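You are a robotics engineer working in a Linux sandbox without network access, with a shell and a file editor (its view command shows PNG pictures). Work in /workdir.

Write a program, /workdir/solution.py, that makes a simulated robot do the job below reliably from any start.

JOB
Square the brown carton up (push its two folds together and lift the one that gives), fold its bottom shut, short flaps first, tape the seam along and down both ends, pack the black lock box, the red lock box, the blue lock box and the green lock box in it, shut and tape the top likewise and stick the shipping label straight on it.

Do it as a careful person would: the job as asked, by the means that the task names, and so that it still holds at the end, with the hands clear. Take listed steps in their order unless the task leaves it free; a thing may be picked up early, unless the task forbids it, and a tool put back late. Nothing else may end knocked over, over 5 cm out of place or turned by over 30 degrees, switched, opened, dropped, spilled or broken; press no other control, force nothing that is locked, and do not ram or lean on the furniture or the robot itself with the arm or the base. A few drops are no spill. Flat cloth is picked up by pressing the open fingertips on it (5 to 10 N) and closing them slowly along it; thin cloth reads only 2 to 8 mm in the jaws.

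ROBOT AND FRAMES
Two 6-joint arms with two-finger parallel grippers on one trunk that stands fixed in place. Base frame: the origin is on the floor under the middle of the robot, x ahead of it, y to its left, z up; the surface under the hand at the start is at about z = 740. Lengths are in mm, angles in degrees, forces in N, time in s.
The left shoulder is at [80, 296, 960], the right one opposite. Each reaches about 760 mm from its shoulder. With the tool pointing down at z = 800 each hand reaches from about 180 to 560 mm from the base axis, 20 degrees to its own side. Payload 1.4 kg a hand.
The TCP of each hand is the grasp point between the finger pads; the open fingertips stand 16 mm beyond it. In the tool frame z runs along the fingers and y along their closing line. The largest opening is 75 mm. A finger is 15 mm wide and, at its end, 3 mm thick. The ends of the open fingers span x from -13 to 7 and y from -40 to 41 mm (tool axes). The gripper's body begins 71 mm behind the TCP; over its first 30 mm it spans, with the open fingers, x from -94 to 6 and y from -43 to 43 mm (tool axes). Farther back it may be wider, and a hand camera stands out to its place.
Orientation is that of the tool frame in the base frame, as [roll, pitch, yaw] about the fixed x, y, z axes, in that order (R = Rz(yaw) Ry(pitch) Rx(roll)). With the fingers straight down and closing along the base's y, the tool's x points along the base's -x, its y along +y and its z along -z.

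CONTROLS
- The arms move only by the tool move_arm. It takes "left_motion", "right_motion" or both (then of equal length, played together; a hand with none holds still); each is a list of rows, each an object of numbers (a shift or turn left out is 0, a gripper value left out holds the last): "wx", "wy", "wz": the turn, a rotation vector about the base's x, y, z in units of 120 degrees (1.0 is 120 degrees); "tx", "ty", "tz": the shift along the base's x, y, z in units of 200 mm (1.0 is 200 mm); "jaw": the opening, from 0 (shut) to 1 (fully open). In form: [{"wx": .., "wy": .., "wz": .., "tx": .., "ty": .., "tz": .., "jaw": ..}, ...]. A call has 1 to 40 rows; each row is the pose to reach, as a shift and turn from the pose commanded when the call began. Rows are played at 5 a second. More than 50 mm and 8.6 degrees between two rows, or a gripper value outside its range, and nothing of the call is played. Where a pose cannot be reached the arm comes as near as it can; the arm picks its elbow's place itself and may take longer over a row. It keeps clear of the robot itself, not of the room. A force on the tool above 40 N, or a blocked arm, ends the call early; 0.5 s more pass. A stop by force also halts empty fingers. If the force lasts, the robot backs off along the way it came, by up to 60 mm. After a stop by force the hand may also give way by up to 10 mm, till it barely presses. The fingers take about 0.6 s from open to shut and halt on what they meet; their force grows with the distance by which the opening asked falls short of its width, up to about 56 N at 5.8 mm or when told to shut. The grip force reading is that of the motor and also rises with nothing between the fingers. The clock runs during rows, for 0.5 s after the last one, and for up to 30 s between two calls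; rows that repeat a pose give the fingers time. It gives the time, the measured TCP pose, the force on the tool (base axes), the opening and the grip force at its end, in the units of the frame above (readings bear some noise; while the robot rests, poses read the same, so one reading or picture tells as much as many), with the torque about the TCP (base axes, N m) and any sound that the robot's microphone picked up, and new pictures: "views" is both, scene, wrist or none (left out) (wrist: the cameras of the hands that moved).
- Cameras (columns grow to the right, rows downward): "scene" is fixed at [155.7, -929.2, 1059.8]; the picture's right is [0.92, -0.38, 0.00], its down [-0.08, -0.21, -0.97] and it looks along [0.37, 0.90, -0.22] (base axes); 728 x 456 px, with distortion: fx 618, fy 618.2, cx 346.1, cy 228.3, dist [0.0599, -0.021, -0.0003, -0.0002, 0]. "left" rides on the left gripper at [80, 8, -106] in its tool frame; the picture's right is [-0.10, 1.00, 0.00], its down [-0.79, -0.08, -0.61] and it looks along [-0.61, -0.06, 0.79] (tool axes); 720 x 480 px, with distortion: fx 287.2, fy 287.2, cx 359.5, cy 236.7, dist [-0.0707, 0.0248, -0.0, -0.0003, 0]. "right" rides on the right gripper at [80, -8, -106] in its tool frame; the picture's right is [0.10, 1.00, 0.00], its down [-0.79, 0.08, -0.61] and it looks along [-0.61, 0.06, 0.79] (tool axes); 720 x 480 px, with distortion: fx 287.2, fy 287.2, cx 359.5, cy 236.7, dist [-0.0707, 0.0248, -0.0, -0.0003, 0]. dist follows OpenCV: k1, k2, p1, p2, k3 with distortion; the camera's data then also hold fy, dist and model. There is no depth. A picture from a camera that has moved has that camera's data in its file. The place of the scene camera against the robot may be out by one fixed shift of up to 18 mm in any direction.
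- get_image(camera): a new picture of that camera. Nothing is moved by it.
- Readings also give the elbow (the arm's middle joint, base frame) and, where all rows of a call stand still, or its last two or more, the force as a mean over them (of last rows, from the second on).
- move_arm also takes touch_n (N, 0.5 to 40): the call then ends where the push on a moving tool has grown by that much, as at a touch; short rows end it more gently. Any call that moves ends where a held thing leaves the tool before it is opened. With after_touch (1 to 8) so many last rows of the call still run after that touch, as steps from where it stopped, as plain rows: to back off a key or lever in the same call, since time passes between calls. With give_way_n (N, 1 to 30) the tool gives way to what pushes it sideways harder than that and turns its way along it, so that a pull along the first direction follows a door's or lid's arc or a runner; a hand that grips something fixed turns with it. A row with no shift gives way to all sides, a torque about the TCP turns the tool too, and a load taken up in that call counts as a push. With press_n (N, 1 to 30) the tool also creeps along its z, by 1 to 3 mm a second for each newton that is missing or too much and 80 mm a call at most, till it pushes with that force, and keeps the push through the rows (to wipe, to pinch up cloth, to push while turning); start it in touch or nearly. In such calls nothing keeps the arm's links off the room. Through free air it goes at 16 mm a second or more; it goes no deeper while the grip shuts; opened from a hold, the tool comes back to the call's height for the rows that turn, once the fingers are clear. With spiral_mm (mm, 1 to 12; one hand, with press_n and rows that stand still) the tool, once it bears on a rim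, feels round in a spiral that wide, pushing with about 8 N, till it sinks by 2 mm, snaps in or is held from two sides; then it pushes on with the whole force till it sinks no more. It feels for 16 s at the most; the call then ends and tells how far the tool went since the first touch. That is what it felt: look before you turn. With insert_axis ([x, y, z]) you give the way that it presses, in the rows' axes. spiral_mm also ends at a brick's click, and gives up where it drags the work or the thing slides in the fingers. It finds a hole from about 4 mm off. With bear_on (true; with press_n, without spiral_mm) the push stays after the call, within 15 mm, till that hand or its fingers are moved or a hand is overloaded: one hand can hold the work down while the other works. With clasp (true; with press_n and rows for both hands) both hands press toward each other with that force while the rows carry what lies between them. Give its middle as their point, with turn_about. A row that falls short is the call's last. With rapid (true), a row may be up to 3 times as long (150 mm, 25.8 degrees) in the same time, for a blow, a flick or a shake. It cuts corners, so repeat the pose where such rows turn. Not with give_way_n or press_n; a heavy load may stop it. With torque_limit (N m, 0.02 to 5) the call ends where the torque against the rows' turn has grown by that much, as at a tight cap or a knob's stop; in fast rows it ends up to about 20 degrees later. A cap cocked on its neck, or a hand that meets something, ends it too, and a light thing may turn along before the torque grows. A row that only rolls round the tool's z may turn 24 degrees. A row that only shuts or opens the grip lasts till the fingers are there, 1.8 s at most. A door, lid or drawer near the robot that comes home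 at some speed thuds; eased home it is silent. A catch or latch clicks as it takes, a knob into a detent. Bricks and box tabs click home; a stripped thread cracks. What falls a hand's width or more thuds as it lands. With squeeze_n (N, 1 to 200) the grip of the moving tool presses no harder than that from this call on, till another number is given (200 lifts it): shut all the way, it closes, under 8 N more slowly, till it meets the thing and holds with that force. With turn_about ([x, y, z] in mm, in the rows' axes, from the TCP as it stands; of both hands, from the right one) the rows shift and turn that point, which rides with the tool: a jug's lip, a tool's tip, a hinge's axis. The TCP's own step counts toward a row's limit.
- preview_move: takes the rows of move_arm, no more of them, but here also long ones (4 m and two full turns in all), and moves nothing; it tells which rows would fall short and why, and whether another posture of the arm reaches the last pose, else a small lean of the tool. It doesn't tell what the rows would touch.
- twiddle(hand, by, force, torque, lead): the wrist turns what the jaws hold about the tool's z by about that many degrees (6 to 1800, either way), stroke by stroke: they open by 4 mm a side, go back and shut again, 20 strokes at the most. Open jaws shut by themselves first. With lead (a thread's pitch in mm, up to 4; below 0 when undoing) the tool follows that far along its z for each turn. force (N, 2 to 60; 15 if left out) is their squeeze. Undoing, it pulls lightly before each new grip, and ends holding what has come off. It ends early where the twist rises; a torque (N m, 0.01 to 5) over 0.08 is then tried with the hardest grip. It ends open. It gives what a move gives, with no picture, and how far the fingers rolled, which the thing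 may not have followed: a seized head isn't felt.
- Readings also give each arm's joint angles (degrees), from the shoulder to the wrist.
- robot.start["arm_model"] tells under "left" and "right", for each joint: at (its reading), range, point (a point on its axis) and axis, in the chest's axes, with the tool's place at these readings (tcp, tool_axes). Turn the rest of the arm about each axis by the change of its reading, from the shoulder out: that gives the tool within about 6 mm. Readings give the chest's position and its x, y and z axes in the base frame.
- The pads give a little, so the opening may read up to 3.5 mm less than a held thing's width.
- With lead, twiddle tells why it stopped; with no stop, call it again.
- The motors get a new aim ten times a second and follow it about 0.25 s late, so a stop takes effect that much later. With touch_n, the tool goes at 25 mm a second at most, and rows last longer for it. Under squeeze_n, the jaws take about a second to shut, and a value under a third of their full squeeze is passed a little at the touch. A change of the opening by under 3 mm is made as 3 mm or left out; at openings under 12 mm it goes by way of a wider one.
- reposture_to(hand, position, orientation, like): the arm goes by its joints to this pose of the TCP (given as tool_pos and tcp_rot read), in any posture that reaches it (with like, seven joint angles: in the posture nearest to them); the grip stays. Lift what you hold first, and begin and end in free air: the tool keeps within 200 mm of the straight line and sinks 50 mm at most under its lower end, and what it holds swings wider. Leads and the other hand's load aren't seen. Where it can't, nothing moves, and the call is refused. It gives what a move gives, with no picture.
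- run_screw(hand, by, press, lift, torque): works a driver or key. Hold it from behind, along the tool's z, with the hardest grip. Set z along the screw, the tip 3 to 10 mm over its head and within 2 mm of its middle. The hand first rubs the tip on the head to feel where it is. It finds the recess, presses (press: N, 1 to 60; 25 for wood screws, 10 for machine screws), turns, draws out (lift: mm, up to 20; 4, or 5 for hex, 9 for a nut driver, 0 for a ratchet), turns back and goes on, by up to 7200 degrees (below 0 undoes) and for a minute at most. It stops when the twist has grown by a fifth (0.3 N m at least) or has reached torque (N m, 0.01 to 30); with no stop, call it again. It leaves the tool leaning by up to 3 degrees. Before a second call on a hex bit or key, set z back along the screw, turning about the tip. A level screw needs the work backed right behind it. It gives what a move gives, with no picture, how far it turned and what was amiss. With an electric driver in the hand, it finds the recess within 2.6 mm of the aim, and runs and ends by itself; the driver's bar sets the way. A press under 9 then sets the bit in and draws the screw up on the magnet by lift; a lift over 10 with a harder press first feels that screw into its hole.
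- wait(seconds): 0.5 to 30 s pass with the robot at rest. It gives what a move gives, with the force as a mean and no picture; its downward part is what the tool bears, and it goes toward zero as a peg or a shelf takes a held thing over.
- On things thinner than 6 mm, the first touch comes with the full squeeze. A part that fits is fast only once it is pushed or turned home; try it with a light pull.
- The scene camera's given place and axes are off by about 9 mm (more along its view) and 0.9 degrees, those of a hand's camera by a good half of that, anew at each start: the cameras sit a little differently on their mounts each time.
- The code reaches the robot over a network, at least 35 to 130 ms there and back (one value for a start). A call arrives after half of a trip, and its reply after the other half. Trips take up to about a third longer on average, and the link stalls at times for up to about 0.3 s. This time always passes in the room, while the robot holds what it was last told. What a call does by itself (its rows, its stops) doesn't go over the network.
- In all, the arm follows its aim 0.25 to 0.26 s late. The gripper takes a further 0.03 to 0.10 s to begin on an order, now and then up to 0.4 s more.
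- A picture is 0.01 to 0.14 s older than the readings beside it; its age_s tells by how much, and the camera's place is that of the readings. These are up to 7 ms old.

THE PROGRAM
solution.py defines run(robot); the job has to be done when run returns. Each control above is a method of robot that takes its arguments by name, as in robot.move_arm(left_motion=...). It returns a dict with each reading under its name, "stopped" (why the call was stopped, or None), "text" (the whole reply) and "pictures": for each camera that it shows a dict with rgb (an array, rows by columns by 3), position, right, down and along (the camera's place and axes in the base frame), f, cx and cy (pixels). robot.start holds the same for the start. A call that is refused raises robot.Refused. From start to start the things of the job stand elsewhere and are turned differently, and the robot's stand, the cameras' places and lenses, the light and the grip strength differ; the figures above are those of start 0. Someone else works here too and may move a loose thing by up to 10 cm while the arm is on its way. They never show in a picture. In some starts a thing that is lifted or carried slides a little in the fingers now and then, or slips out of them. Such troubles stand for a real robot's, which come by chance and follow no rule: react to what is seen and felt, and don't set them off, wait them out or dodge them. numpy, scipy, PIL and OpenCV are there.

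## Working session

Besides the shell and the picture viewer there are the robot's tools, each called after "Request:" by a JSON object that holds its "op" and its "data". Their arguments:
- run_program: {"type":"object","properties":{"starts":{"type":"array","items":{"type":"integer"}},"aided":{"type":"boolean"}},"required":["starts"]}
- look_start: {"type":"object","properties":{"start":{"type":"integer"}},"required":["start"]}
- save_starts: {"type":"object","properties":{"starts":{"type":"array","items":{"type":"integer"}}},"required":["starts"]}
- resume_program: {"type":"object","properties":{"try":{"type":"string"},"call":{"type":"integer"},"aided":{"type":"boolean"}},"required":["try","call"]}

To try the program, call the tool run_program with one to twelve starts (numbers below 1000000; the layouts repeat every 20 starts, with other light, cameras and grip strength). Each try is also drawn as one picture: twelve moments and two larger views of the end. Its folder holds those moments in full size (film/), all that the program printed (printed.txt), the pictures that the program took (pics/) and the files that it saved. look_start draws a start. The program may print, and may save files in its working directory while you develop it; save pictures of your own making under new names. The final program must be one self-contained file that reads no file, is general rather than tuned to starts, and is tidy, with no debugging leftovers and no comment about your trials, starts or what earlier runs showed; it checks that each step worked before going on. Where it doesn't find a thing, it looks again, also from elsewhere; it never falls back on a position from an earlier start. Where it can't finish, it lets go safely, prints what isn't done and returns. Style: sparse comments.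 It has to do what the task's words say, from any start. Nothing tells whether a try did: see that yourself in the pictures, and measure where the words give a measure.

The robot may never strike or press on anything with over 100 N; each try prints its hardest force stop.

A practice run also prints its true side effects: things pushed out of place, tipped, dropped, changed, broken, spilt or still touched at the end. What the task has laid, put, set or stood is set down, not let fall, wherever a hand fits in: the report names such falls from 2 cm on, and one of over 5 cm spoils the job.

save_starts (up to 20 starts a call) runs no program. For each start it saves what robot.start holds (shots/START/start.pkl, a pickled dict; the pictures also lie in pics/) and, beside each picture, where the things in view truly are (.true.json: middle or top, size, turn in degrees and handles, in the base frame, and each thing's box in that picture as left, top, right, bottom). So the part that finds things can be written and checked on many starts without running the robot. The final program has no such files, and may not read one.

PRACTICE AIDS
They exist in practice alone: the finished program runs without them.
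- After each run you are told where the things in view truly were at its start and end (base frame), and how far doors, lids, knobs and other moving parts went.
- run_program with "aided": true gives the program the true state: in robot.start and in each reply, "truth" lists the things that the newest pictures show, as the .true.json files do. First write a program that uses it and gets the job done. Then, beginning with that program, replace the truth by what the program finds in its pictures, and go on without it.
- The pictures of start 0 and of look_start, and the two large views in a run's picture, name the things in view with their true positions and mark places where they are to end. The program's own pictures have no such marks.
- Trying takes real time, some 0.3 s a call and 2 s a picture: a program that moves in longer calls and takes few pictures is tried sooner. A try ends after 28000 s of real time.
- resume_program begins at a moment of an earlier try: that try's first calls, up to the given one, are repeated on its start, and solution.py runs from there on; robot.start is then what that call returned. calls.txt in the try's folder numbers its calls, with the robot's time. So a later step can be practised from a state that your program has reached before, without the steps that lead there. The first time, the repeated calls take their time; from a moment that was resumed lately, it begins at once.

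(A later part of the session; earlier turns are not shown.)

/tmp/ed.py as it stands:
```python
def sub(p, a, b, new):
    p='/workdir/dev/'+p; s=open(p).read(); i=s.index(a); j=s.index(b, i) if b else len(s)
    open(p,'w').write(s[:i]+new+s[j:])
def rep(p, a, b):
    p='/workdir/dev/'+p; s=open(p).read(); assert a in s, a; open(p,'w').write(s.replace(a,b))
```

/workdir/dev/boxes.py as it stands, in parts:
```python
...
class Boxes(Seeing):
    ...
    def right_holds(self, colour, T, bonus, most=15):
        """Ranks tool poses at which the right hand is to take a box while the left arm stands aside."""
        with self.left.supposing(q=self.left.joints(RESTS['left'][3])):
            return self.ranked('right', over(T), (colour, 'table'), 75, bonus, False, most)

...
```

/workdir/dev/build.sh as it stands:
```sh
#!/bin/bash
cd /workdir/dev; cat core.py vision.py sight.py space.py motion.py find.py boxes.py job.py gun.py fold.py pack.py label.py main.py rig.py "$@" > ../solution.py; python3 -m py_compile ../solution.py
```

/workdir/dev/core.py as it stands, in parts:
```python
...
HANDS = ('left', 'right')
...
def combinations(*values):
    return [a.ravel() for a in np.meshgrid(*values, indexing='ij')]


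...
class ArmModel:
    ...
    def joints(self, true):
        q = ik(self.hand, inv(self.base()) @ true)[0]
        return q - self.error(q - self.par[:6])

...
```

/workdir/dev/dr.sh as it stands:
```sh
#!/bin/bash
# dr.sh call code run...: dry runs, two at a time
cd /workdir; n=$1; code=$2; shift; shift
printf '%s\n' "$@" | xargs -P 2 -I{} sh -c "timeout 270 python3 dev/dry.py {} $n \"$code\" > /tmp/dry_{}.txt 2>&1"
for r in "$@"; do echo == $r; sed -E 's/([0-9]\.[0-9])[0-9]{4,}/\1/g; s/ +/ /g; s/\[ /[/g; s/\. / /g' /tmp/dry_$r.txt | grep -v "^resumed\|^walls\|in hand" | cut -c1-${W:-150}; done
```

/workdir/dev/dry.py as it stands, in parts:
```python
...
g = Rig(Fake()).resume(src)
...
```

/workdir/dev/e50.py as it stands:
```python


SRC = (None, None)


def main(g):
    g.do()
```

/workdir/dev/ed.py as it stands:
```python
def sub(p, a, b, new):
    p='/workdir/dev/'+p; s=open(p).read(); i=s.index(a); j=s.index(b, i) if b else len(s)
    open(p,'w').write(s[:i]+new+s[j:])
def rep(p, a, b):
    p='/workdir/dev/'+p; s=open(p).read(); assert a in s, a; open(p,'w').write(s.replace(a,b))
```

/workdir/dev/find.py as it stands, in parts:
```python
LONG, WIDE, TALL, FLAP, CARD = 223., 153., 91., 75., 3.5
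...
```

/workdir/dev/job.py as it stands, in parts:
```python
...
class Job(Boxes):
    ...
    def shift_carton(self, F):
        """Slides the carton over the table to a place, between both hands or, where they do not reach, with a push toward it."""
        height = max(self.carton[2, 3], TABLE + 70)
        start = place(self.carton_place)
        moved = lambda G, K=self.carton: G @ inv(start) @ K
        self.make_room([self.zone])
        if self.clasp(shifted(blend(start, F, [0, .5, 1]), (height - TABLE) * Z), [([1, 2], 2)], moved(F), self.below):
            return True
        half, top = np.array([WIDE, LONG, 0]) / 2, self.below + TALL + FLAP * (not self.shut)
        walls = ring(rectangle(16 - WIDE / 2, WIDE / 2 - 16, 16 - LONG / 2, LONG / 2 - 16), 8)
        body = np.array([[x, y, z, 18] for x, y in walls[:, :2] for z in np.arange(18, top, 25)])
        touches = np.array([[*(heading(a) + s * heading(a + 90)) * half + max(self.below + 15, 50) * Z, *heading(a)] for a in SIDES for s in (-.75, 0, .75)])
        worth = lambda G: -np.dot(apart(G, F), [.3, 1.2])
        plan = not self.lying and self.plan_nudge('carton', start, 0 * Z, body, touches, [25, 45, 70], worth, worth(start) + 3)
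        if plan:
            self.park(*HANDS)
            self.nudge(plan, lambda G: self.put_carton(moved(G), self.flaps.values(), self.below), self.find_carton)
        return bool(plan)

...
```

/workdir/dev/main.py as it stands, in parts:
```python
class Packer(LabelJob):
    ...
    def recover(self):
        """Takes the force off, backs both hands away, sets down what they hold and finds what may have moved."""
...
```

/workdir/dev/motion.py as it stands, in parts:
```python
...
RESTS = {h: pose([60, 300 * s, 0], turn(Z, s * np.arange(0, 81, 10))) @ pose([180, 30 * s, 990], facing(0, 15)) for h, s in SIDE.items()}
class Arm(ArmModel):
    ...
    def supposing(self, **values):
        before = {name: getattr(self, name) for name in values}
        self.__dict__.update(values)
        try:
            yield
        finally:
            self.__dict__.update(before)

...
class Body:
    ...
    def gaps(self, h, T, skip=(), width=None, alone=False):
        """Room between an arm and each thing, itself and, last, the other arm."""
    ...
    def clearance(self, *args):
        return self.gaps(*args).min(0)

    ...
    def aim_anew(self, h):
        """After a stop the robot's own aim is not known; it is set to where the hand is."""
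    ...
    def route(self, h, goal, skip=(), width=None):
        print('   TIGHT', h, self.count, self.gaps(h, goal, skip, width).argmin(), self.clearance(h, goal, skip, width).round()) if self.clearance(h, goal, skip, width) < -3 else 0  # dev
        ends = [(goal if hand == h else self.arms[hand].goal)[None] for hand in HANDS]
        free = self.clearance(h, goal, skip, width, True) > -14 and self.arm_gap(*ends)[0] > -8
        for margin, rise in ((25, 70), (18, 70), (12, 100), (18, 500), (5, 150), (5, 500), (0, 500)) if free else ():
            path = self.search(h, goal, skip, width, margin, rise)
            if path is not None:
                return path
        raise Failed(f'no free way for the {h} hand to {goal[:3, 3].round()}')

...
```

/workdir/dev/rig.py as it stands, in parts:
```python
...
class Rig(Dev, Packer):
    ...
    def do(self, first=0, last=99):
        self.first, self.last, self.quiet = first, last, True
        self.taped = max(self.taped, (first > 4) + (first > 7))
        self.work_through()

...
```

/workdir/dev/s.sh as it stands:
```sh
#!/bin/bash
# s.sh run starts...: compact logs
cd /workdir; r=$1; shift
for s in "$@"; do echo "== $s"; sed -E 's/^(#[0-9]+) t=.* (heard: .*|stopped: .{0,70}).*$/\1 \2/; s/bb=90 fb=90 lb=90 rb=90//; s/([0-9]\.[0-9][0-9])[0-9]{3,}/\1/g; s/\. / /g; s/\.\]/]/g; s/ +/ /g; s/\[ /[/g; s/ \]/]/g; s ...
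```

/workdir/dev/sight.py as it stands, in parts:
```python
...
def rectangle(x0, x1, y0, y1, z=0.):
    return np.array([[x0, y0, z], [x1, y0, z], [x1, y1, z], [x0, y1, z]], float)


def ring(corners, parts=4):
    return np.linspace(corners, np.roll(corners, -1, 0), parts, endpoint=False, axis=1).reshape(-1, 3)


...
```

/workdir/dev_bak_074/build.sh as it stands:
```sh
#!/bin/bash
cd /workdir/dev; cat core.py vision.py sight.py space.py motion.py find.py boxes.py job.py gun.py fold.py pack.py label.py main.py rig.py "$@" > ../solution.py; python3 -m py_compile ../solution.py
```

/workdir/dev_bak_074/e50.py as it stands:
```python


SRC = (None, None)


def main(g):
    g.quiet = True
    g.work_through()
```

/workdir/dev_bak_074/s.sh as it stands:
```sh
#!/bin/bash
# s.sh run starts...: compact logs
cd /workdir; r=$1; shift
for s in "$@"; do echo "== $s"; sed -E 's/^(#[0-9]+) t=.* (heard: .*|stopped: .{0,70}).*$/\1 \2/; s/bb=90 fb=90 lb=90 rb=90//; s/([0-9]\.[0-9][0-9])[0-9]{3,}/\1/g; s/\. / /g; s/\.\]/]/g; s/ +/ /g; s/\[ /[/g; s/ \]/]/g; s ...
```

```bash
cd /workdir/dev; cat > /tmp/p.py <<'E'
from ed import *
rep('boxes.py','''        with self.left.supposing(q=self.left.joints(RESTS['left'][3])):
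''','''        free = np.flatnonzero(self.clearance('left', RESTS['left'][:4], (), None, True) > 15)
        with self.left.supposing(q=self.left.joints(RESTS['left'][free.max(initial=0)])):
''')
rep('motion.py',"self.gaps(h, goal, skip, width).argmin(), self.clearance(h, goal, skip, width).round()) if","([n for n in self.blocks if not n.startswith(skip)] + ['self', 'other'])[self.gaps(h, goal, skip, width).argmin()], self.clearance(h, goal, skip, width).round()) if")
E
PYTHONPATH=. python3 /tmp/p.py; cd ..; dev/build.sh e50.py;  N=500 dev/dr.sh 279 "g.do(5,6)" 085_start258;  N=1800 dev/dr.sh 254 "g.do(6,7)" 085_start256
```

```text
== 085_start258
STEP 5 turning it over 279 642.8 1
nudge carton [462.7 -149.9 55.6] 15 [(12.1, 'right', array([441.5, -131.7, 38.7]))]
 TIGHT right 279 carton inside -9.0
lay 65.75 [(0, 58, 75), (-45, 58, 195)] [(24.0, 869), (21.75, 301)]
stand left (7.8, 0, -45, 90, -20)
DONE 302 703.8
 end 703.8 10
== 085_start256
STEP 6 packing the boxes 254 623.4 1
move red left 28.875 0 [310 190 -40.]
 close [0 0 0.] 1 1000
 close [0 0 0.] 1 1000
slot red 18.4 [7.6 7.5 18.3 -6 -54 4 -90 0 ] [-4 0 20.] [0 -20 -0.]
draw 3.0 [8, 20, 0, -90]
 inside 281 black []
 inside 281 red []
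unseen []
move blue left 21.3 -8 [260 215 140.]
 close [0 0 0.] 1 1000
 close [0 0 0.] 1 1000
slot blue 13.2 [4.2 7.5 23.8 34 54 20 90 0 ] [-12 0 20.] [0 -16 -0.]
 inside 304 black []
 inside 304 red []
 inside 304 blue []
unseen []
 close [0 0 0.] 1 1000
slot green 12.7 [4.2 6.5 18.3 34 -48 20 -90 0 ] [-4 -0 20.] [-0 -16 0.]
 inside 317 black []
 inside 317 red []
 inside 317 blue []
 inside 317 green []
unseen []
DONE 317 764.6
 end 764.6 13
```

```bash
cd /workdir/dev; cat > /tmp/p.py <<'E'
from ed import *
rep('job.py','''        walls = ring(rectangle(16 - WIDE / 2, WIDE / 2 - 16, 16 - LONG / 2, LONG / 2 - 16), 8)
        body = np.array([[x, y, z, 18] for x, y in walls[:, :2] for z in np.arange(18, top, 25)])
''','''        body = np.transpose(combinations(np.linspace(-58, 58, 6), np.linspace(-93, 93, 9), np.linspace(18, top - 16, 8), [21]))
''')
E
PYTHONPATH=. python3 /tmp/p.py; cd ..; cat > dev/e56.py <<'E'


SRC = ('085_start258', None)


def main(g):
    g.do(5, 6)
E
dev/build.sh e56.py;  N=500 dev/dr.sh 279 "g.do(5,6)" 085_start258
```

```text
== 085_start258
STEP 5 turning it over 279 642.8 1
nudge carton [462.7 -149.9 55.6] 12 [(12.1, 'right', array([441.5, -131.7, 38.7]))]
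 TIGHT right 279 carton inside -9.0
lay 65.75 [(0, 58, 75), (-45, 58, 195)] [(24.0, 869), (21.75, 301)]
stand left (7.8, 0, -45, 90, -20)
DONE 302 703.8
 end 703.8 10
```

Request:
{"op": "resume_program", "data": {"try": "085_start258", "call": 279, "aided": true}}

```text
start 258: the program ran to its end; ended at 717 s after 23 calls; force stops 0; side effects: none; picture: runs/087_start258/film.png
truly, at the start (base frame, mm): brown carton middle [480.0, -115.0, 742.0], turned -90.0 degrees; black lock box middle [571.0, 267.0, 758.0], turned -100.0 degrees; brown carton inside top [440.0, -115.0, 818.0], turned -90.0 degrees; red lock box middle [352.0, 182.0, 758.0], turned 88.0 degrees; blue lock box middle [446.0, 82.0, 758.0], turned -179.0 degrees; green lock box middle [540.0, 168.0, 758.0], turned -9.0 degrees; shipping label middle [675.0, 130.0, 815.0], turned -90.0 degrees; brown carton left bottom flap middle [400.0, -80.0, 748.0], turned to 0.0 degrees (shut 90.0, open 0.0); brown carton front bottom flap middle [396.0, -115.0, 742.0], turned to 0.0 degrees (shut 90.0, open 0.0); brown carton back bottom flap middle [396.0, -265.0, 751.0], turned to 0.0 degrees (shut 90.0, open 0.0); brown carton left wall middle [480.0, -80.0, 748.0], turned to 2.0 degrees (shut 90.0, open 0.0); brown carton right bottom flap middle [400.0, -300.0, 744.0], turned to -0.0 degrees (shut 90.0, open 0.0); brown carton back wall middle [480.0, -265.0, 751.0], turned to 178.0 degrees (shut 90.0, open 0.0); brown carton left top flap middle [560.0, -80.0, 748.0], turned to 0.0 degrees (shut 90.0, open 0.0); brown carton right wall middle [480.0, -300.0, 744.0], turned to 2.0 degrees (shut 90.0, open 0.0); brown carton front top flap middle [564.0, -115.0, 742.0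], turned to 0.0 degrees (shut 90.0, open 0.0)
truly, at the end (base frame, mm): brown carton middle [506.0, -90.0, 787.0], turned -51.0 degrees; black lock box middle [571.0, 267.0, 758.0], turned -100.0 degrees; red lock box middle [352.0, 182.0, 758.0], turned 88.0 degrees; blue lock box middle [436.0, 293.0, 758.0], turned 140.0 degrees; green lock box middle [540.0, 168.0, 758.0], turned -9.0 degrees; shipping label middle [675.0, 130.0, 815.0], turned -90.0 degrees; brown carton left top flap middle [376.0, -51.0, 867.0], turned to -0.0 degrees (shut 90.0, open 0.0); brown carton back top flap middle [386.0, -187.0, 871.0], turned to 0.1 degrees (shut 90.0, open 0.0); brown carton left wall middle [376.0, -51.0, 787.0], turned to 89.5 degrees (shut 90.0, open 0.0); brown carton front top flap middle [506.0, -89.0, 871.0], turned to -0.5 degrees (shut 90.0, open 0.0); brown carton right top flap middle [516.0, -225.0, 867.0], turned to 0.0 degrees (shut 90.0, open 0.0); brown carton back wall middle [386.0, -187.0, 787.0], turned to 90.5 degrees (shut 90.0, open 0.0); brown carton left bottom flap middle [400.0, -81.0, 746.0], turned to 89.9 degrees (shut 90.0, open 0.0); brown carton back bottom flap middle [416.0, -163.0, 742.0], turned to 90.2 degrees (shut 90.0, open 0.0); brown carton right wall middle [516.0, -225.0, 787.0], turned to 89.5 degrees (shut 90.0, open 0.0); brown carton front bottom flap middle [476.0, -114.0, 742.0], turned to 90.2 degrees (shut 90.0, open 0.0)
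truly, parts that move: brown carton left bottom flap turns from 90 (shut) to 0 (open) degrees: 0 at the start, 0 to 117.5 on the way, 89.9 at the end; brown carton front bottom flap turns from 90 (shut) to 0 (open) degrees: 0 at the start, -1.9 to 90.3 on the way, 90.2 at the end; brown carton back bottom flap turns from 90 (shut) to 0 (open) degrees: 0 at the start, -14.1 to 90.3 on the way, 90.2 at the end; brown carton left wall turns from 90 (shut) to 0 (open) degrees: 2 at the start, 2 to 135 on the way, 89.5 at the end; brown carton right bottom flap turns from 90 (shut) to 0 (open) degrees: -0 at the start, -0 to 119.1 on the way, 89.9 at the end; brown carton back wall turns from 90 (shut) to 0 (open) degrees: 178 at the start, 45 to 178 on the way, 90.5 at the end; brown carton left top flap turns from 90 (shut) to 0 (open) degrees: 0 at the start, 0 to 0 on the way, -0 at the end; brown carton right wall turns from 90 (shut) to 0 (open) degrees: 2 at the start, 2 to 135 on the way, 89.5 at the end
```

```bash
cd /workdir; W=150 dev/s.sh 087 258 | head -30; cat > dev/e56.py <<'E'


SRC = ('085_start247', None)


def main(g):
    g.quiet = True
    for h in HANDS:
        g.aim_anew(h)
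    g.recover()
    g.do(4, 5)
E
dev/build.sh e56.py
```

```text
== 258
STEP 5 turning it over 279 642.8 1
nudge carton [462.7 -149.9 55.6] 12 [(12.15, 'right', array([441.5, -131.7, 38.7]))]
 TIGHT right 279 carton inside -9.0
 stays [0.6 -1.2 -0.7] 0.92 443
 found 280 carton [462.7 -149.9 860.5] 55.6 shear 0.2 [91 90 91 90] [(0.92, 443)] err [1 1.5 -0.8 0.4]
 K [461.6 -152 861.3] yaw 54.9 rw=90
 MOVED 282 flat [-52 33 0] -14 90
 found 284 carton [423.2 -129.4 860.5] 41.5 shear -0.3 [88 90 89 90] [(0.9, 3130)] err [0.3 1.4 -0.7 -0]
 K [422.9 -131.2 861.2] yaw 41.3 rw=90
lay 65.75 [(0, 58, 60), (-45, 58, 195)] [(24.0, 868), (21.75, 301)]
 stays [-0 -3.1 0] 0.82 1359
 found 285 carton [423.2 -129.4 860.5] 41.5 shear -0.3 [88 90 89 90] [(0.82, 1359)] err [0.3 1.3 -0.8 -0.1]
 K [422.9 -131.2 861.3] yaw 41.3 rw=90
 287 [-0.7 -2.6 2.7] [1.5 -1.4 3.4] K [421.7 -130.4 861.3] yaw 41.1 rw=90
 MOVED 288 flat [55 40 86] 0 169
 288 [1.7 -1.2 3] [3 -1.4 6.4] K [430 -131.7 871.2] yaw 40.7 z [0.74, 0.64, 0.19] rw=90
 MOVED 289 flat [54 31 -51] -3 180
 289 [-1.4 -1.4 -0.1] [1.8 -0.4 -1.4] K [472.9 -110.7 818.9] yaw 38.0 z [0.79, 0.62, -0.01] rw=90
 found 292 carton [470.7 -108 818.2] 38.3 shear -0.3 [-1 -0 1 -1] [(0.95, 2123)] err [-2.2 1.3 -0.6 -0.1]
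 K [473 -110 818.8] yaw 38.2 z [0.79, 0.62, -0.0] rw=90
stand left (7.8, 0, -45, 90, -20)
 stays [-0.7 1.9 0.3] 0.88 894
 found 294 carton [470.7 -108 818.2] 38.3 shear -0.3 [-1 -0 1 -1] [(0.88, 894)] err [-2.2 1.4 -0.5 -0.1]
 K [473.1 -110 818.7] yaw 38.2 z [0.79, 0.62, -0.0] fb=90 lb=90 rw=90
 MOVED 297 flat [24 28 -101] 0 91
 MOVED 298 flat [5 -5 -7] 0 90
 2.8 K [446.1 -138.1 787.6] yaw 38.8 fb=90 lb=90 rb=90 rw=90
 found 302 carton [447 -137.4 787.5] 39.5 shear -0.7 [-2 -2 -1 0] [(0.89, 3313)] err [1 0.4 0.3 0.4]
 K [445.9 -138.3 787.2] yaw 38.9 bb=90 lb=90 rw=90
```

Request:
{"op": "resume_program", "data": {"try": "085_start247", "call": 126, "aided": true}}

```text
start 247: the program ran to its end; ended at 564 s after 95 calls; force stops 0; side effects: none; picture: runs/088_start247/film.png
truly, at the start (base frame, mm): brown carton middle [523.0, -95.0, 742.0], turned -87.0 degrees; black lock box middle [445.0, 103.0, 758.0], turned -2.0 degrees; brown carton inside top [483.0, -97.0, 818.0], turned -87.0 degrees; red lock box middle [380.0, 206.0, 758.0], turned 46.0 degrees; blue lock box middle [571.0, 100.0, 758.0], turned 88.0 degrees; green lock box middle [486.0, 235.0, 758.0], turned 84.0 degrees; shipping label middle [693.0, 87.0, 815.0], turned -74.0 degrees; brown carton left bottom flap middle [441.0, -64.0, 748.0], turned to 0.0 degrees (shut 90.0, open 0.0); brown carton front bottom flap middle [439.0, -100.0, 742.0], turned to 0.0 degrees (shut 90.0, open 0.0); brown carton back bottom flap middle [448.0, -249.0, 751.0], turned to 0.0 degrees (shut 90.0, open 0.0); brown carton left wall middle [520.0, -60.0, 748.0], turned to 2.0 degrees (shut 90.0, open 0.0); brown carton right bottom flap middle [454.0, -284.0, 744.0],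 turned to -0.0 degrees (shut 90.0, open 0.0); brown carton back wall middle [532.0, -244.0, 751.0], turned to 178.0 degrees (shut 90.0, open 0.0); brown carton left top flap middle [600.0, -55.0, 748.0], turned to 0.0 degrees (shut 90.0, open 0.0); brown carton right wall middle [534.0, -280.0, 744.0], turned to 2.0 degrees (shut 90.0, open 0.0); brown carton front top flap middle [606.0, -90.0, 742.0], turned to 0.0 degrees (shut 90.0, open 0.0)
truly, at the end (base frame, mm): brown carton middle [382.0, -184.0, 861.0], turned -49.0 degrees; black lock box middle [445.0, 103.0, 758.0], turned -2.0 degrees; brown carton inside top [440.0, -134.0, 901.0], turned -49.0 degrees; red lock box middle [380.0, 206.0, 758.0], turned 46.0 degrees; blue lock box middle [571.0, 100.0, 758.0], turned 88.0 degrees; green lock box middle [486.0, 235.0, 758.0], turned 84.0 degrees; shipping label middle [693.0, 87.0, 815.0], turned -74.0 degrees; brown carton left bottom flap middle [393.0, -78.0, 903.0], turned to 90.0 degrees (shut 90.0, open 0.0); brown carton front bottom flap middle [411.0, -160.0, 907.0], turned to 90.2 degrees (shut 90.0, open 0.0); brown carton left wall middle [368.0, -49.0, 861.0], turned to 89.8 degrees (shut 90.0, open 0.0); brown carton back bottom flap middle [470.0, -109.0, 907.0], turned to 90.3 degrees (shut 90.0, open 0.0); brown carton right bottom flap middle [488.0, -191.0, 903.0], turned to 90.0 degrees (shut 90.0, open 0.0); brown carton back wall middle [499.0, -85.0, 861.0], turned to 90.2 degrees (shut 90.0, open 0.0); brown carton right wall middle [513.0, -219.0, 861.0], turned to 89.8 degrees (shut 90.0, open 0.0); brown carton left top flap middle [368.0, -50.0, 782.0], turned to 1.1 degrees (shut 90.0, open 0.0); brown carton front top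 flap middle [382.0, -184.0, 778.0], turned to 0.5 degrees (shut 90.0, open 0.0)
truly, parts that move: brown carton left bottom flap turns from 90 (shut) to 0 (open) degrees: 0 at the start, 0 to 90 on the way, 90 at the end; brown carton front bottom flap turns from 90 (shut) to 0 (open) degrees: 0 at the start, 0 to 90.3 on the way, 90.2 at the end; brown carton back bottom flap turns from 90 (shut) to 0 (open) degrees: 0 at the start, 0 to 90.3 on the way, 90.3 at the end; brown carton left wall turns from 90 (shut) to 0 (open) degrees: 2 at the start, 2 to 89.9 on the way, 89.8 at the end; brown carton right bottom flap turns from 90 (shut) to 0 (open) degrees: -0 at the start, -0 to 90 on the way, 90 at the end; brown carton back wall turns from 90 (shut) to 0 (open) degrees: 178 at the start, 90.1 to 178 on the way, 90.2 at the end; brown carton left top flap turns from 90 (shut) to 0 (open) degrees: 0 at the start, 0 to 1.2 on the way, 1.1 at the end; brown carton right wall turns from 90 (shut) to 0 (open) degrees: 2 at the start, 2 to 89.9 on the way, 89.8 at the end
```

```bash
cd /workdir; G="Trouble|TROUBLE|STEP|found|inspect|sealed|MOVED|snap|steady|in hand|held|long|last" W=170 dev/s.sh 088 247 | head -50
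```

```text
== 247
 MOVED 134 flat [-76 -11 0] 2 90
#134 heard: snap stops so far: 1
 inspect 134 [(0.75, 1220), (0.42, 741), (0.42, 617), (0.86, 1665), (0.44, 669), (0.78, 1115)] (array([366.5, -128.6, 44.7, -1.3, 58.4, 86.1, 50.4, 91.8]), 0.87, 1665.29,
 found 140 gun [484.2 -495.3 51] [(0.96, 1108)] err [0.5 3.6 0] 
STEP 4 folding and taping the bottom 141 374.2 7
 found 142 carton [364.6 -125.8 860.5] 45.4 shear 0.5 [53 83 51 89] [(0.91, 3545)] err [0.2 1.4 -0.7 -0.1]
 found 143 carton [364.6 -125.8 860.5] 45.4 shear 0.5 [53 83 51 89] [(0.81, 1929)] err [0.1 1.4 -0.8 -0.1]
 MOVED 146 flat [68 -4 2] -6 90
 found 149 carton [438.6 -137.1 860.5] 40.7 shear -1.1 [53 77 52 91] [(0.92, 3580)] err [0.3 -0.6 -0.7 0.6]
 found 153 carton [440 -137.9 860.5] 41.0 shear -0.7 [89 90 88 90] [(0.91, 1781)] err [1.2 -1.4 -0.8 0.8]
 found 154 gun [484.2 -495.3 51] [(0.87, 599)] err [0.5 3.6 0] 
 in hand gun [3.1 -0.2 -1.8]
 in hand gun [9 -0 -2.5]
 found 164 gun [490.2 -486.9 50.7] [(0.94, 1101)] err [0.5 4.1 0.7] 
 found 165 gun [490.2 -486.9 50.7] [(0.9, 637)] err [0.5 4.1 0.7] 
 in hand gun [2.8 -0.1 -1.8]
 in hand gun [3.3 -0.1 -1.8]
steady 18.18 7.5 72 120 45 180
 189 steady [0.4 0 -15.9] [71.8 -50.8 6.5] K [438.5 -137.5 861.3] yaw 40.3 rw=90
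#203 heard: snap stops so far: 1
#208 stopped: stopped in row 4 (right hand): the held thing left the tool; the comma
Trouble with folding and taping the bottom: stopped in row 4 (right hand): the held thing left the tool; the commanded pose is now the measured one
TROUBLE at 210
 inspect 218 [(0.89, 3244), (0.56, 2283), (0.41, 1694), (0.59, 1485), (0.88, 3262)] (array([440.5, -132.8, 40.5, -0.4, 85.9, 89.8, 85.6, 89.5]), 0.89, 3228.62, False, 75.
 found 219 gun [514.7 -448.6 76.6] [(0.37, 424), (0.93, 1112), (0.53, 572), (0.67, 569), (0.49, 570)] err [-1.9 1.4 -0.4] 
STEP 4 folding and taping the bottom 220 560.5 23
 found 221 carton [440.5 -131.5 860.5] 40.4 shear 0.2 [85 90 85 89] [(0.84, 3345)] err [-0.5 1.8 -0.7 0]
sealed 1 True
```

```bash
cd /workdir; dev/build.sh e50.py
```

```text
(no output)
```

Request:
{"op": "run_program", "data": {"starts": [248,251,256,260,261,262,263,264,265,267,270,278], "aided": true}}

```text
start 248: the program ran to its end; ended at 1224 s after 552 calls; force stops 0; side effects: none; picture: runs/089_start248/film.png
truly, at the start (base frame, mm): brown carton middle [354.0, -147.0, 742.0], turned -62.0 degrees; black lock box middle [311.0, 46.0, 758.0], turned -171.0 degrees; brown carton inside top [319.0, -166.0, 818.0], turned -62.0 degrees; red lock box middle [310.0, 198.0, 758.0], turned 73.0 degrees; blue lock box middle [492.0, 44.0, 758.0], turned -3.0 degrees; green lock box middle [535.0, 201.0, 758.0], turned 133.0 degrees; shipping label middle [624.0, 54.0, 815.0], turned -89.0 degrees; brown carton left wall middle [337.0, -116.0, 748.0], turned to 2.0 degrees (shut 90.0, open 0.0); brown carton left bottom flap middle [267.0, -154.0, 748.0], turned to 0.0 degrees (shut 90.0, open 0.0); brown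 carton left top flap middle [407.0, -78.0, 748.0], turned to 0.0 degrees (shut 90.0, open 0.0); brown carton front bottom flap middle [280.0, -187.0, 742.0], turned to 0.0 degrees (shut 90.0, open 0.0); brown carton front top flap middle [428.0, -107.0, 742.0], turned to 0.0 degrees (shut 90.0, open 0.0); brown carton back wall middle [425.0, -279.0, 751.0], turned to 178.0 degrees (shut 90.0, open 0.0); brown carton back bottom flap middle [351.0, -319.0, 751.0], turned to 0.0 degrees (shut 90.0, open 0.0); brown carton back top flap middle [499.0, -239.0, 751.0], turned to 0.0 degrees (shut 90.0, open 0.0); brown carton right wall middle [442.0, -310.0, 744.0], turned to 2.0 degrees (shut 90.0, open 0.0)
truly, at the end (base frame, mm): brown carton middle [467.0, -75.0, 787.0], turned -49.0 degrees; shipping label middle [390.0, -150.0, 835.0], turned -139.0 degrees; brown carton back top flap middle [380.0, -150.0, 833.0], turned to 90.2 degrees (shut 90.0, open 0.0); brown carton back wall middle [351.0, -175.0, 787.0], turned to 90.5 degrees (shut 90.0, open 0.0); brown carton right top flap middle [457.0, -181.0, 829.0], turned to 89.9 degrees (shut 90.0, open 0.0); brown carton left top flap middle [361.0, -69.0, 829.0], turned to 89.9 degrees (shut 90.0, open 0.0); brown carton back bottom flap middle [380.0, -150.0, 742.0], turned to 90.0 degrees (shut 90.0, open 0.0); brown carton right wall middle [482.0, -210.0, 787.0], turned to 89.5 degrees (shut 90.0, open 0.0); brown carton front top flap middle [438.0, -99.0, 833.0], turned to 90.2 degrees (shut 90.0, open 0.0); brown carton left wall middle [336.0, -40.0, 787.0], turned to 89.5 degrees (shut 90.0, open 0.0); blue tape gun middle [440.0, -549.0, 769.0], turned 4.0 degrees
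truly, parts that move: brown carton left wall turns from 90 (shut) to 0 (open) degrees: 2 at the start, 2 to 135 on the way, 89.5 at the end; brown carton left bottom flap turns from 90 (shut) to 0 (open) degrees: 0 at the start, 0 to 119.2 on the way, 89.7 at the end; brown carton left top flap turns from 90 (shut) to 0 (open) degrees: 0 at the start, -0.2 to 117.7 on the way, 89.9 at the end; brown carton front bottom flap turns from 90 (shut) to 0 (open) degrees: 0 at the start, -0.1 to 90.3 on the way, 90 at the end; brown carton front top flap turns from 90 (shut) to 0 (open) degrees: 0 at the start, -13.6 to 90.3 on the way, 90.2 at the end; brown carton back wall turns from 90 (shut) to 0 (open) degrees: 178 at the start, 45 to 178 on the way, 90.5 at the end; brown carton back bottom flap turns from 90 (shut) to 0 (open) degrees: 0 at the start, -14.5 to 90.3 on the way, 90 at the end; brown carton back top flap turns from 90 (shut) to 0 (open) degrees: 0 at the start, -1.1 to 90.3 on the way, 90.2 at the end

start 251: the program ran to its end; ended at 890 s after 352 calls; force stops 1, the hardest at 40 N; side effects: none; picture: runs/089_start251/film.png
truly, at the start (base frame, mm): brown carton middle [377.0, -212.0, 742.0], turned -144.0 degrees; black lock box middle [431.0, 20.0, 758.0], turned 5.0 degrees; brown carton inside top [354.0, -181.0, 818.0], turned -144.0 degrees; red lock box middle [532.0, 108.0, 758.0], turned -102.0 degrees; blue lock box middle [521.0, -86.0, 758.0], turned -52.0 degrees; green lock box middle [702.0, 43.0, 758.0], turned 33.0 degrees; shipping label middle [709.0, -85.0, 815.0], turned -144.0 degrees; brown carton front bottom flap middle [327.0, -145.0, 742.0], turned to 0.0 degrees (shut 90.0, open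 0.0); brown carton left bottom flap middle [358.0, -127.0, 748.0], turned to 0.0 degrees (shut 90.0, open 0.0); brown carton back bottom flap middle [207.0, -234.0, 751.0], turned to 0.0 degrees (shut 90.0, open 0.0); brown carton left wall middle [405.0, -192.0, 748.0], turned to 2.0 degrees (shut 90.0, open 0.0); brown carton back wall middle [256.0, -301.0, 751.0], turned to 178.0 degrees (shut 90.0, open 0.0); brown carton left top flap middle [453.0, -256.0, 748.0], turned to 0.0 degrees (shut 90.0, open 0.0); brown carton front top flap middle [427.0, -280.0, 742.0], turned to 0.0 degrees (shut 90.0, open 0.0); brown carton back top flap middle [306.0, -369.0, 751.0], turned to 0.0 degrees (shut 90.0, open 0.0); carton leaflet middle [544.0, -434.0, 873.0], turned -153.0 degrees
truly, at the end (base frame, mm): brown carton middle [568.0, -5.0, 742.0], turned -134.0 degrees; black lock box middle [653.0, 149.0, 758.0], turned -4.0 degrees; brown carton inside top [540.0, 23.0, 818.0], turned -134.0 degrees; red lock box middle [301.0, -365.0, 758.0], turned -140.0 degrees; blue lock box middle [580.0, 241.0, 758.0], turned 0.0 degrees; green lock box middle [745.0, 77.0, 758.0], turned 51.0 degrees; shipping label middle [709.0, -86.0, 815.0], turned -144.0 degrees; blue tape gun middle [119.0, -537.0, 769.0], turned -17.0 degrees; carton leaflet middle [544.0, -434.0, 873.0], turned -153.0 degrees; brown carton right wall middle [441.0, -137.0, 759.0], turned to 12.9 degrees (shut 90.0, open 0.0); brown carton right bottom flap middle [383.0, -81.0, 759.0], turned to -0.0 degrees (shut 90.0, open 0.0); brown carton right top flap middle [498.0, -193.0, 759.0], turned to 0.0 degrees (shut 90.0, open 0.0); brown carton back wall middle [467.0, -110.0, 779.0], turned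 to 167.1 degrees (shut 90.0, open 0.0); brown carton back bottom flap middle [406.0, -52.0, 779.0], turned to 0.9 degrees (shut 90.0, open 0.0); brown carton back top flap middle [527.0, -168.0, 779.0], turned to 0.1 degrees (shut 90.0, open 0.0)
truly, parts that move: brown carton front bottom flap turns from 90 (shut) to 0 (open) degrees: 0 at the start, -0.3 to 1.2 on the way, 0.9 at the end; brown carton left bottom flap turns from 90 (shut) to 0 (open) degrees: 0 at the start, -1.2 to 0 on the way, -0.7 at the end; brown carton back bottom flap turns from 90 (shut) to 0 (open) degrees: 0 at the start, 0 to 0.9 on the way, 0.9 at the end; brown carton left wall turns from 90 (shut) to 0 (open) degrees: 2 at the start, 2 to 51.2 on the way, 12.9 at the end; brown carton back wall turns from 90 (shut) to 0 (open) degrees: 178 at the start, 128.8 to 178 on the way, 167.1 at the end; brown carton left top flap turns from 90 (shut) to 0 (open) degrees: 0 at the start, 0 to 0.4 on the way, 0.4 at the end; brown carton front top flap turns from 90 (shut) to 0 (open) degrees: 0 at the start, 0 to 0.4 on the way, 0.4 at the end; brown carton back top flap turns from 90 (shut) to 0 (open) degrees: 0 at the start, 0 to 0.1 on the way, 0.1 at the end

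start 256: the program ran to its end; ended at 1098 s after 477 calls; force stops 0; side effects: none; picture: runs/089_start256/film.png
truly, at the start (base frame, mm): brown carton middle [283.0, -119.0, 742.0], turned -82.0 degrees; black lock box middle [450.0, 105.0, 758.0], turned -17.0 degrees; brown carton inside top [244.0, -125.0, 818.0], turned -82.0 degrees; red lock box middle [338.0, 258.0, 758.0], turned 2.0 degrees; blue lock box middle [576.0, -11.0, 758.0], turned -156.0 degrees; green lock box middle [289.0, 87.0, 758.0], turned -9.0 degrees; shipping label middle [461.0, 264.0, 815.0], turned -117.0 degrees; brown carton left top flap middle [358.0, -74.0, 748.0], turned to 0.0 degrees (shut 90.0, open 0.0); brown carton left wall middle [279.0, -85.0, 748.0], turned to 2.0 degrees (shut 90.0, open 0.0); brown carton front top flap middle [366.0, -108.0, 742.0], turned to 0.0 degrees (shut 90.0, open 0.0); brown carton left bottom flap middle [199.0, -95.0, 748.0], turned to 0.0 degrees (shut 90.0, open 0.0); label feeder middle [484.0, 253.0, 777.0], turned -117.0 degrees; brown carton front bottom flap middle [200.0, -131.0, 742.0], turned to 0.0 degrees (shut 90.0, open 0.0); brown carton back top flap middle [386.0, -257.0, 751.0], turned to 0.0 degrees (shut 90.0, open 0.0); brown carton back wall middle [303.0, -268.0, 751.0], turned to 178.0 degrees (shut 90.0, open 0.0); brown carton back bottom flap middle [220.0, -279.0, 751.0], turned to 0.0 degrees (shut 90.0, open 0.0)
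truly, at the end (base frame, mm): brown carton middle [458.0, -107.0, 787.0], turned -47.0 degrees; shipping label middle [389.0, -191.0, 835.0], turned -136.0 degrees; brown carton back top flap middle [374.0, -187.0, 833.0], turned to 90.2 degrees (shut 90.0, open 0.0); brown carton back wall middle [347.0, -213.0, 787.0], turned to 90.7 degrees (shut 90.0, open 0.0); brown carton right top flap middle [452.0, -214.0, 829.0], turned to 89.9 degrees (shut 90.0, open 0.0); blue tape gun middle [379.0, -461.0, 769.0], turned 15.0 degrees; brown carton left top flap middle [352.0, -106.0, 829.0], turned to 89.9 degrees (shut 90.0, open 0.0); brown carton front top flap middle [430.0, -133.0, 833.0], turned to 90.2 degrees (shut 90.0, open 0.0); brown carton back bottom flap middle [374.0, -187.0, 742.0], turned to 90.0 degrees (shut 90.0, open 0.0); brown carton right wall middle [478.0, -242.0, 787.0], turned to 89.3 degrees (shut 90.0, open 0.0); brown carton left wall middle [326.0, -79.0, 787.0], turned to 89.3 degrees (shut 90.0, open 0.0); label feeder middle [484.0, 252.0, 777.0], turned -117.0 degrees
truly, parts that move: brown carton left top flap turns from 90 (shut) to 0 (open) degrees: 0 at the start, 0 to 117.9 on the way, 89.9 at the end; brown carton left wall turns from 90 (shut) to 0 (open) degrees: 2 at the start, 2 to 133.1 on the way, 89.3 at the end; brown carton front top flap turns from 90 (shut) to 0 (open) degrees: 0 at the start, -16.2 to 90.3 on the way, 90.2 at the end; brown carton left bottom flap turns from 90 (shut) to 0 (open) degrees: 0 at the start, 0 to 119.5 on the way, 89.7 at the end; brown carton front bottom flap turns from 90 (shut) to 0 (open) degrees: 0 at the start, -5.1 to 90.3 on the way, 90 at the end; brown carton back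 top flap turns from 90 (shut) to 0 (open) degrees: 0 at the start, -2.4 to 90.4 on the way, 90.2 at the end; brown carton back wall turns from 90 (shut) to 0 (open) degrees: 178 at the start, 46.9 to 178 on the way, 90.7 at the end; brown carton back bottom flap turns from 90 (shut) to 0 (open) degrees: 0 at the start, -14.7 to 90.3 on the way, 90 at the end

start 260: the program ran to its end; ended at 845 s after 318 calls; force stops 0; side effects: none; picture: runs/089_start260/film.png
truly, at the start (base frame, mm): brown carton middle [415.0, -91.0, 742.0], turned -110.0 degrees; black lock box middle [336.0, 121.0, 758.0], turned -149.0 degrees; brown carton inside top [378.0, -78.0, 818.0], turned -110.0 degrees; red lock box middle [314.0, 288.0, 758.0], turned 158.0 degrees; blue lock box middle [522.0, 112.0, 758.0], turned 165.0 degrees; green lock box middle [478.0, 234.0, 758.0], turned -9.0 degrees; shipping label middle [679.0, 115.0, 815.0], turned -83.0 degrees; brown carton left bottom flap middle [352.0, -31.0, 748.0], turned to 0.0 degrees (shut 90.0, open 0.0); brown carton front bottom flap middle [336.0, -63.0, 742.0], turned to 0.0 degrees (shut 90.0, open 0.0); brown carton back bottom flap middle [286.0, -204.0, 751.0], turned to 0.0 degrees (shut 90.0, open 0.0); brown carton left wall middle [427.0, -58.0, 748.0], turned to 2.0 degrees (shut 90.0, open 0.0); brown carton right bottom flap middle [278.0, -239.0, 744.0], turned to -0.0 degrees (shut 90.0, open 0.0); brown carton back wall middle [365.0, -232.0, 751.0], turned to 178.0 degrees (shut 90.0, open 0.0); brown carton right wall middle [353.0, -266.0, 744.0], turned to 2.0 degrees (shut 90.0, open 0.0); brown carton left top flap middle [502.0, -85.0, 748.0], turned to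 0.0 degrees (shut 90.0, open 0.0); brown carton front top flap middle [494.0, -120.0, 742.0], turned to 0.0 degrees (shut 90.0, open 0.0)
truly, at the end (base frame, mm): brown carton middle [349.0, -200.0, 861.0], turned -47.0 degrees; black lock box middle [336.0, 121.0, 758.0], turned -149.0 degrees; brown carton inside top [405.0, -148.0, 901.0], turned -47.0 degrees; red lock box middle [314.0, 288.0, 758.0], turned 158.0 degrees; blue lock box middle [522.0, 112.0, 758.0], turned 165.0 degrees; green lock box middle [478.0, 234.0, 758.0], turned -9.0 degrees; shipping label middle [679.0, 115.0, 815.0], turned -83.0 degrees; brown carton front bottom flap middle [349.0, -201.0, 945.0], turned to -1.3 degrees (shut 90.0, open 0.0); brown carton right bottom flap middle [476.0, -223.0, 939.0], turned to 18.7 degrees (shut 90.0, open 0.0); brown carton left bottom flap middle [354.0, -95.0, 918.0], turned to 67.7 degrees (shut 90.0, open 0.0); brown carton front top flap middle [350.0, -200.0, 778.0], turned to 1.2 degrees (shut 90.0, open 0.0); brown carton right wall middle [484.0, -232.0, 861.0], turned to 87.6 degrees (shut 90.0, open 0.0); brown carton left wall middle [331.0, -68.0, 861.0], turned to 87.6 degrees (shut 90.0, open 0.0); blue tape gun middle [349.0, -537.0, 769.0], turned 40.0 degrees; brown carton back bottom flap middle [465.0, -101.0, 945.0], turned to 1.4 degrees (shut 90.0, open 0.0); brown carton right top flap middle [484.0, -232.0, 782.0], turned to -0.0 degrees (shut 90.0, open 0.0)
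truly, parts that move: brown carton left bottom flap turns from 90 (shut) to 0 (open) degrees: 0 at the start, -0.4 to 114.2 on the way, 67.7 at the end; brown carton front bottom flap turns from 90 (shut) to 0 (open) degrees: 0 at the start, -4.4 to 0.5 on the way, -1.3 at the end; brown carton back bottom flap turns from 90 (shut) to 0 (open) degrees: 0 at the start, -12.2 to 2.5 on the way, 1.4 at the end; brown carton left wall turns from 90 (shut) to 0 (open) degrees: 2 at the start, 2 to 92.4 on the way, 87.6 at the end; brown carton right bottom flap turns from 90 (shut) to 0 (open) degrees: -0 at the start, -0 to 47.1 on the way, 18.7 at the end; brown carton back wall turns from 90 (shut) to 0 (open) degrees: 178 at the start, 45 to 178 on the way, 92.4 at the end; brown carton right wall turns from 90 (shut) to 0 (open) degrees: 2 at the start, 2 to 135 on the way, 87.6 at the end; brown carton left top flap turns from 90 (shut) to 0 (open) degrees: 0 at the start, 0 to 0 on the way, 0 at the end

start 261: the program ran to its end; ended at 1017 s after 461 calls; force stops 0; side effects: none; picture: runs/089_start261/film.png
truly, at the start (base frame, mm): brown carton middle [470.0, -23.0, 742.0], turned -82.0 degrees; black lock box middle [268.0, 166.0, 758.0], turned -104.0 degrees; brown carton inside top [430.0, -29.0, 818.0], turned -82.0 degrees; red lock box middle [314.0, 290.0, 758.0], turned 99.0 degrees; blue lock box middle [472.0, 174.0, 758.0], turned 136.0 degrees; green lock box middle [455.0, 325.0, 758.0], turned 154.0 degrees; shipping label middle [630.0, 228.0, 815.0], turned -102.0 degrees; brown carton left bottom flap middle [385.0, 0.0, 748.0], turned to 0.0 degrees (shut 90.0, open 0.0); brown carton front bottom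 flap middle [387.0, -35.0, 742.0], turned to 0.0 degrees (shut 90.0, open 0.0); brown carton left wall middle [465.0, 12.0, 748.0], turned to 2.0 degrees (shut 90.0, open 0.0); brown carton back bottom flap middle [409.0, -183.0, 751.0], turned to 0.0 degrees (shut 90.0, open 0.0); brown carton right bottom flap middle [418.0, -218.0, 744.0], turned to -0.0 degrees (shut 90.0, open 0.0); brown carton left top flap middle [544.0, 23.0, 748.0], turned to 0.0 degrees (shut 90.0, open 0.0); brown carton back wall middle [492.0, -171.0, 751.0], turned to 178.0 degrees (shut 90.0, open 0.0); brown carton front top flap middle [553.0, -11.0, 742.0], turned to 0.0 degrees (shut 90.0, open 0.0); brown carton back top flap middle [574.0, -159.0, 751.0], turned to 0.0 degrees (shut 90.0, open 0.0)
truly, at the end (base frame, mm): brown carton middle [464.0, -53.0, 787.0], turned -50.0 degrees; shipping label middle [387.0, -129.0, 835.0], turned -139.0 degrees; blue tape gun middle [392.0, -358.0, 769.0], turned 5.0 degrees; brown carton back wall middle [348.0, -153.0, 787.0], turned to 90.5 degrees (shut 90.0, open 0.0); brown carton back top flap middle [377.0, -129.0, 833.0], turned to 90.2 degrees (shut 90.0, open 0.0); brown carton right top flap middle [453.0, -160.0, 829.0], turned to 89.9 degrees (shut 90.0, open 0.0); brown carton right wall middle [478.0, -189.0, 787.0], turned to 89.5 degrees (shut 90.0, open 0.0); brown carton left top flap middle [359.0, -47.0, 829.0], turned to 89.9 degrees (shut 90.0, open 0.0); brown carton back bottom flap middle [377.0, -129.0, 742.0], turned to 90.0 degrees (shut 90.0, open 0.0); brown carton front top flap middle [435.0, -78.0, 833.0], turned to 90.2 degrees (shut 90.0, open 0.0); brown carton left wall middle [334.0, -18.0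, 787.0], turned to 89.5 degrees (shut 90.0, open 0.0)
truly, parts that move: brown carton left bottom flap turns from 90 (shut) to 0 (open) degrees: 0 at the start, 0 to 119 on the way, 89.7 at the end; brown carton front bottom flap turns from 90 (shut) to 0 (open) degrees: 0 at the start, -0.1 to 90.3 on the way, 90 at the end; brown carton left wall turns from 90 (shut) to 0 (open) degrees: 2 at the start, 2 to 135 on the way, 89.5 at the end; brown carton back bottom flap turns from 90 (shut) to 0 (open) degrees: 0 at the start, -14.6 to 90.3 on the way, 90 at the end; brown carton right bottom flap turns from 90 (shut) to 0 (open) degrees: -0 at the start, -0 to 120 on the way, 89.7 at the end; brown carton left top flap turns from 90 (shut) to 0 (open) degrees: 0 at the start, 0 to 118.4 on the way, 89.9 at the end; brown carton back wall turns from 90 (shut) to 0 (open) degrees: 178 at the start, 45 to 178 on the way, 90.5 at the end; brown carton front top flap turns from 90 (shut) to 0 (open) degrees: 0 at the start, -13.9 to 90.3 on the way, 90.2 at the end

start 262: the program ran to its end; ended at 1214 s after 540 calls; force stops 0; side effects: none; picture: runs/089_start262/film.png
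truly, at the start (base frame, mm): brown carton middle [384.0, -91.0, 742.0], turned -90.0 degrees; black lock box middle [368.0, 74.0, 758.0], turned 164.0 degrees; brown carton inside top [344.0, -91.0, 818.0], turned -90.0 degrees; red lock box middle [311.0, 221.0, 758.0], turned -41.0 degrees; blue lock box middle [620.0, -31.0, 758.0], turned -16.0 degrees; green lock box middle [453.0, 223.0, 758.0], turned 52.0 degrees; shipping label middle [625.0, 130.0, 815.0], turned -90.0 degrees; blue tape gun middle [514.0, -496.0, 769.0], turned 10.0 degrees; brown carton right wall middle [383.0, -276.0, 744.0], turned to 2.0 degrees (shut 90.0, open 0.0); brown carton right bottom flap middle [304.0, -276.0, 744.0], turned to -0.0 degrees (shut 90.0, open 0.0); brown carton left bottom flap middle [304.0, -56.0, 748.0], turned to 0.0 degrees (shut 90.0, open 0.0); brown carton right top flap middle [463.0, -276.0, 744.0], turned to -0.0 degrees (shut 90.0, open 0.0); brown carton back wall middle [384.0, -241.0, 751.0], turned to 178.0 degrees (shut 90.0, open 0.0); brown carton back bottom flap middle [300.0, -241.0, 751.0], turned to 0.0 degrees (shut 90.0, open 0.0); brown carton left wall middle [384.0, -56.0, 748.0], turned to 2.0 degrees (shut 90.0, open 0.0); brown carton back top flap middle [467.0, -241.0, 751.0], turned to 0.0 degrees (shut 90.0, open 0.0)
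truly, at the end (base frame, mm): brown carton middle [476.0, -95.0, 787.0], turned -50.0 degrees; shipping label middle [398.0, -172.0, 835.0], turned -140.0 degrees; brown carton back top flap middle [388.0, -170.0, 833.0], turned to 90.2 degrees (shut 90.0, open 0.0); brown carton back wall middle [359.0, -195.0, 787.0], turned to 90.5 degrees (shut 90.0, open 0.0); brown carton right top flap middle [464.0, -202.0, 829.0], turned to 89.9 degrees (shut 90.0, open 0.0); brown carton left top flap middle [370.0, -88.0, 829.0], turned to 89.9 degrees (shut 90.0, open 0.0); brown carton back bottom flap middle [388.0, -170.0, 742.0], turned to 90.0 degrees (shut 90.0, open 0.0); brown carton front top flap middle [446.0, -120.0, 833.0], turned to 90.2 degrees (shut 90.0, open 0.0); brown carton right wall middle [489.0, -231.0, 787.0], turned to 89.5 degrees (shut 90.0, open 0.0); brown carton left wall middle [345.0, -59.0, 787.0], turned to 89.5 degrees (shut 90.0, open 0.0); blue tape gun middle [512.0, -495.0, 769.0], turned 10.0 degrees
truly, parts that move: brown carton right wall turns from 90 (shut) to 0 (open) degrees: 2 at the start, 2 to 135 on the way, 89.5 at the end; brown carton right bottom flap turns from 90 (shut) to 0 (open) degrees: -0 at the start, -0 to 123.5 on the way, 89.7 at the end; brown carton left bottom flap turns from 90 (shut) to 0 (open) degrees: 0 at the start, 0 to 119 on the way, 89.7 at the end; brown carton right top flap turns from 90 (shut) to 0 (open) degrees: -0 at the start, -0 to 120.8 on the way, 89.9 at the end; brown carton back wall turns from 90 (shut) to 0 (open) degrees: 178 at the start, 45 to 178 on the way, 90.5 at the end; brown carton back bottom flap turns from 90 (shut) to 0 (open) degrees: 0 at the start, -13.7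 to 90.3 on the way, 90 at the end; brown carton left wall turns from 90 (shut) to 0 (open) degrees: 2 at the start, 2 to 135 on the way, 89.5 at the end; brown carton back top flap turns from 90 (shut) to 0 (open) degrees: 0 at the start, -2.8 to 90.4 on the way, 90.2 at the end

start 263: the program ran to its end; ended at 1060 s after 484 calls; force stops 0; side effects: none; picture: runs/089_start263/film.png
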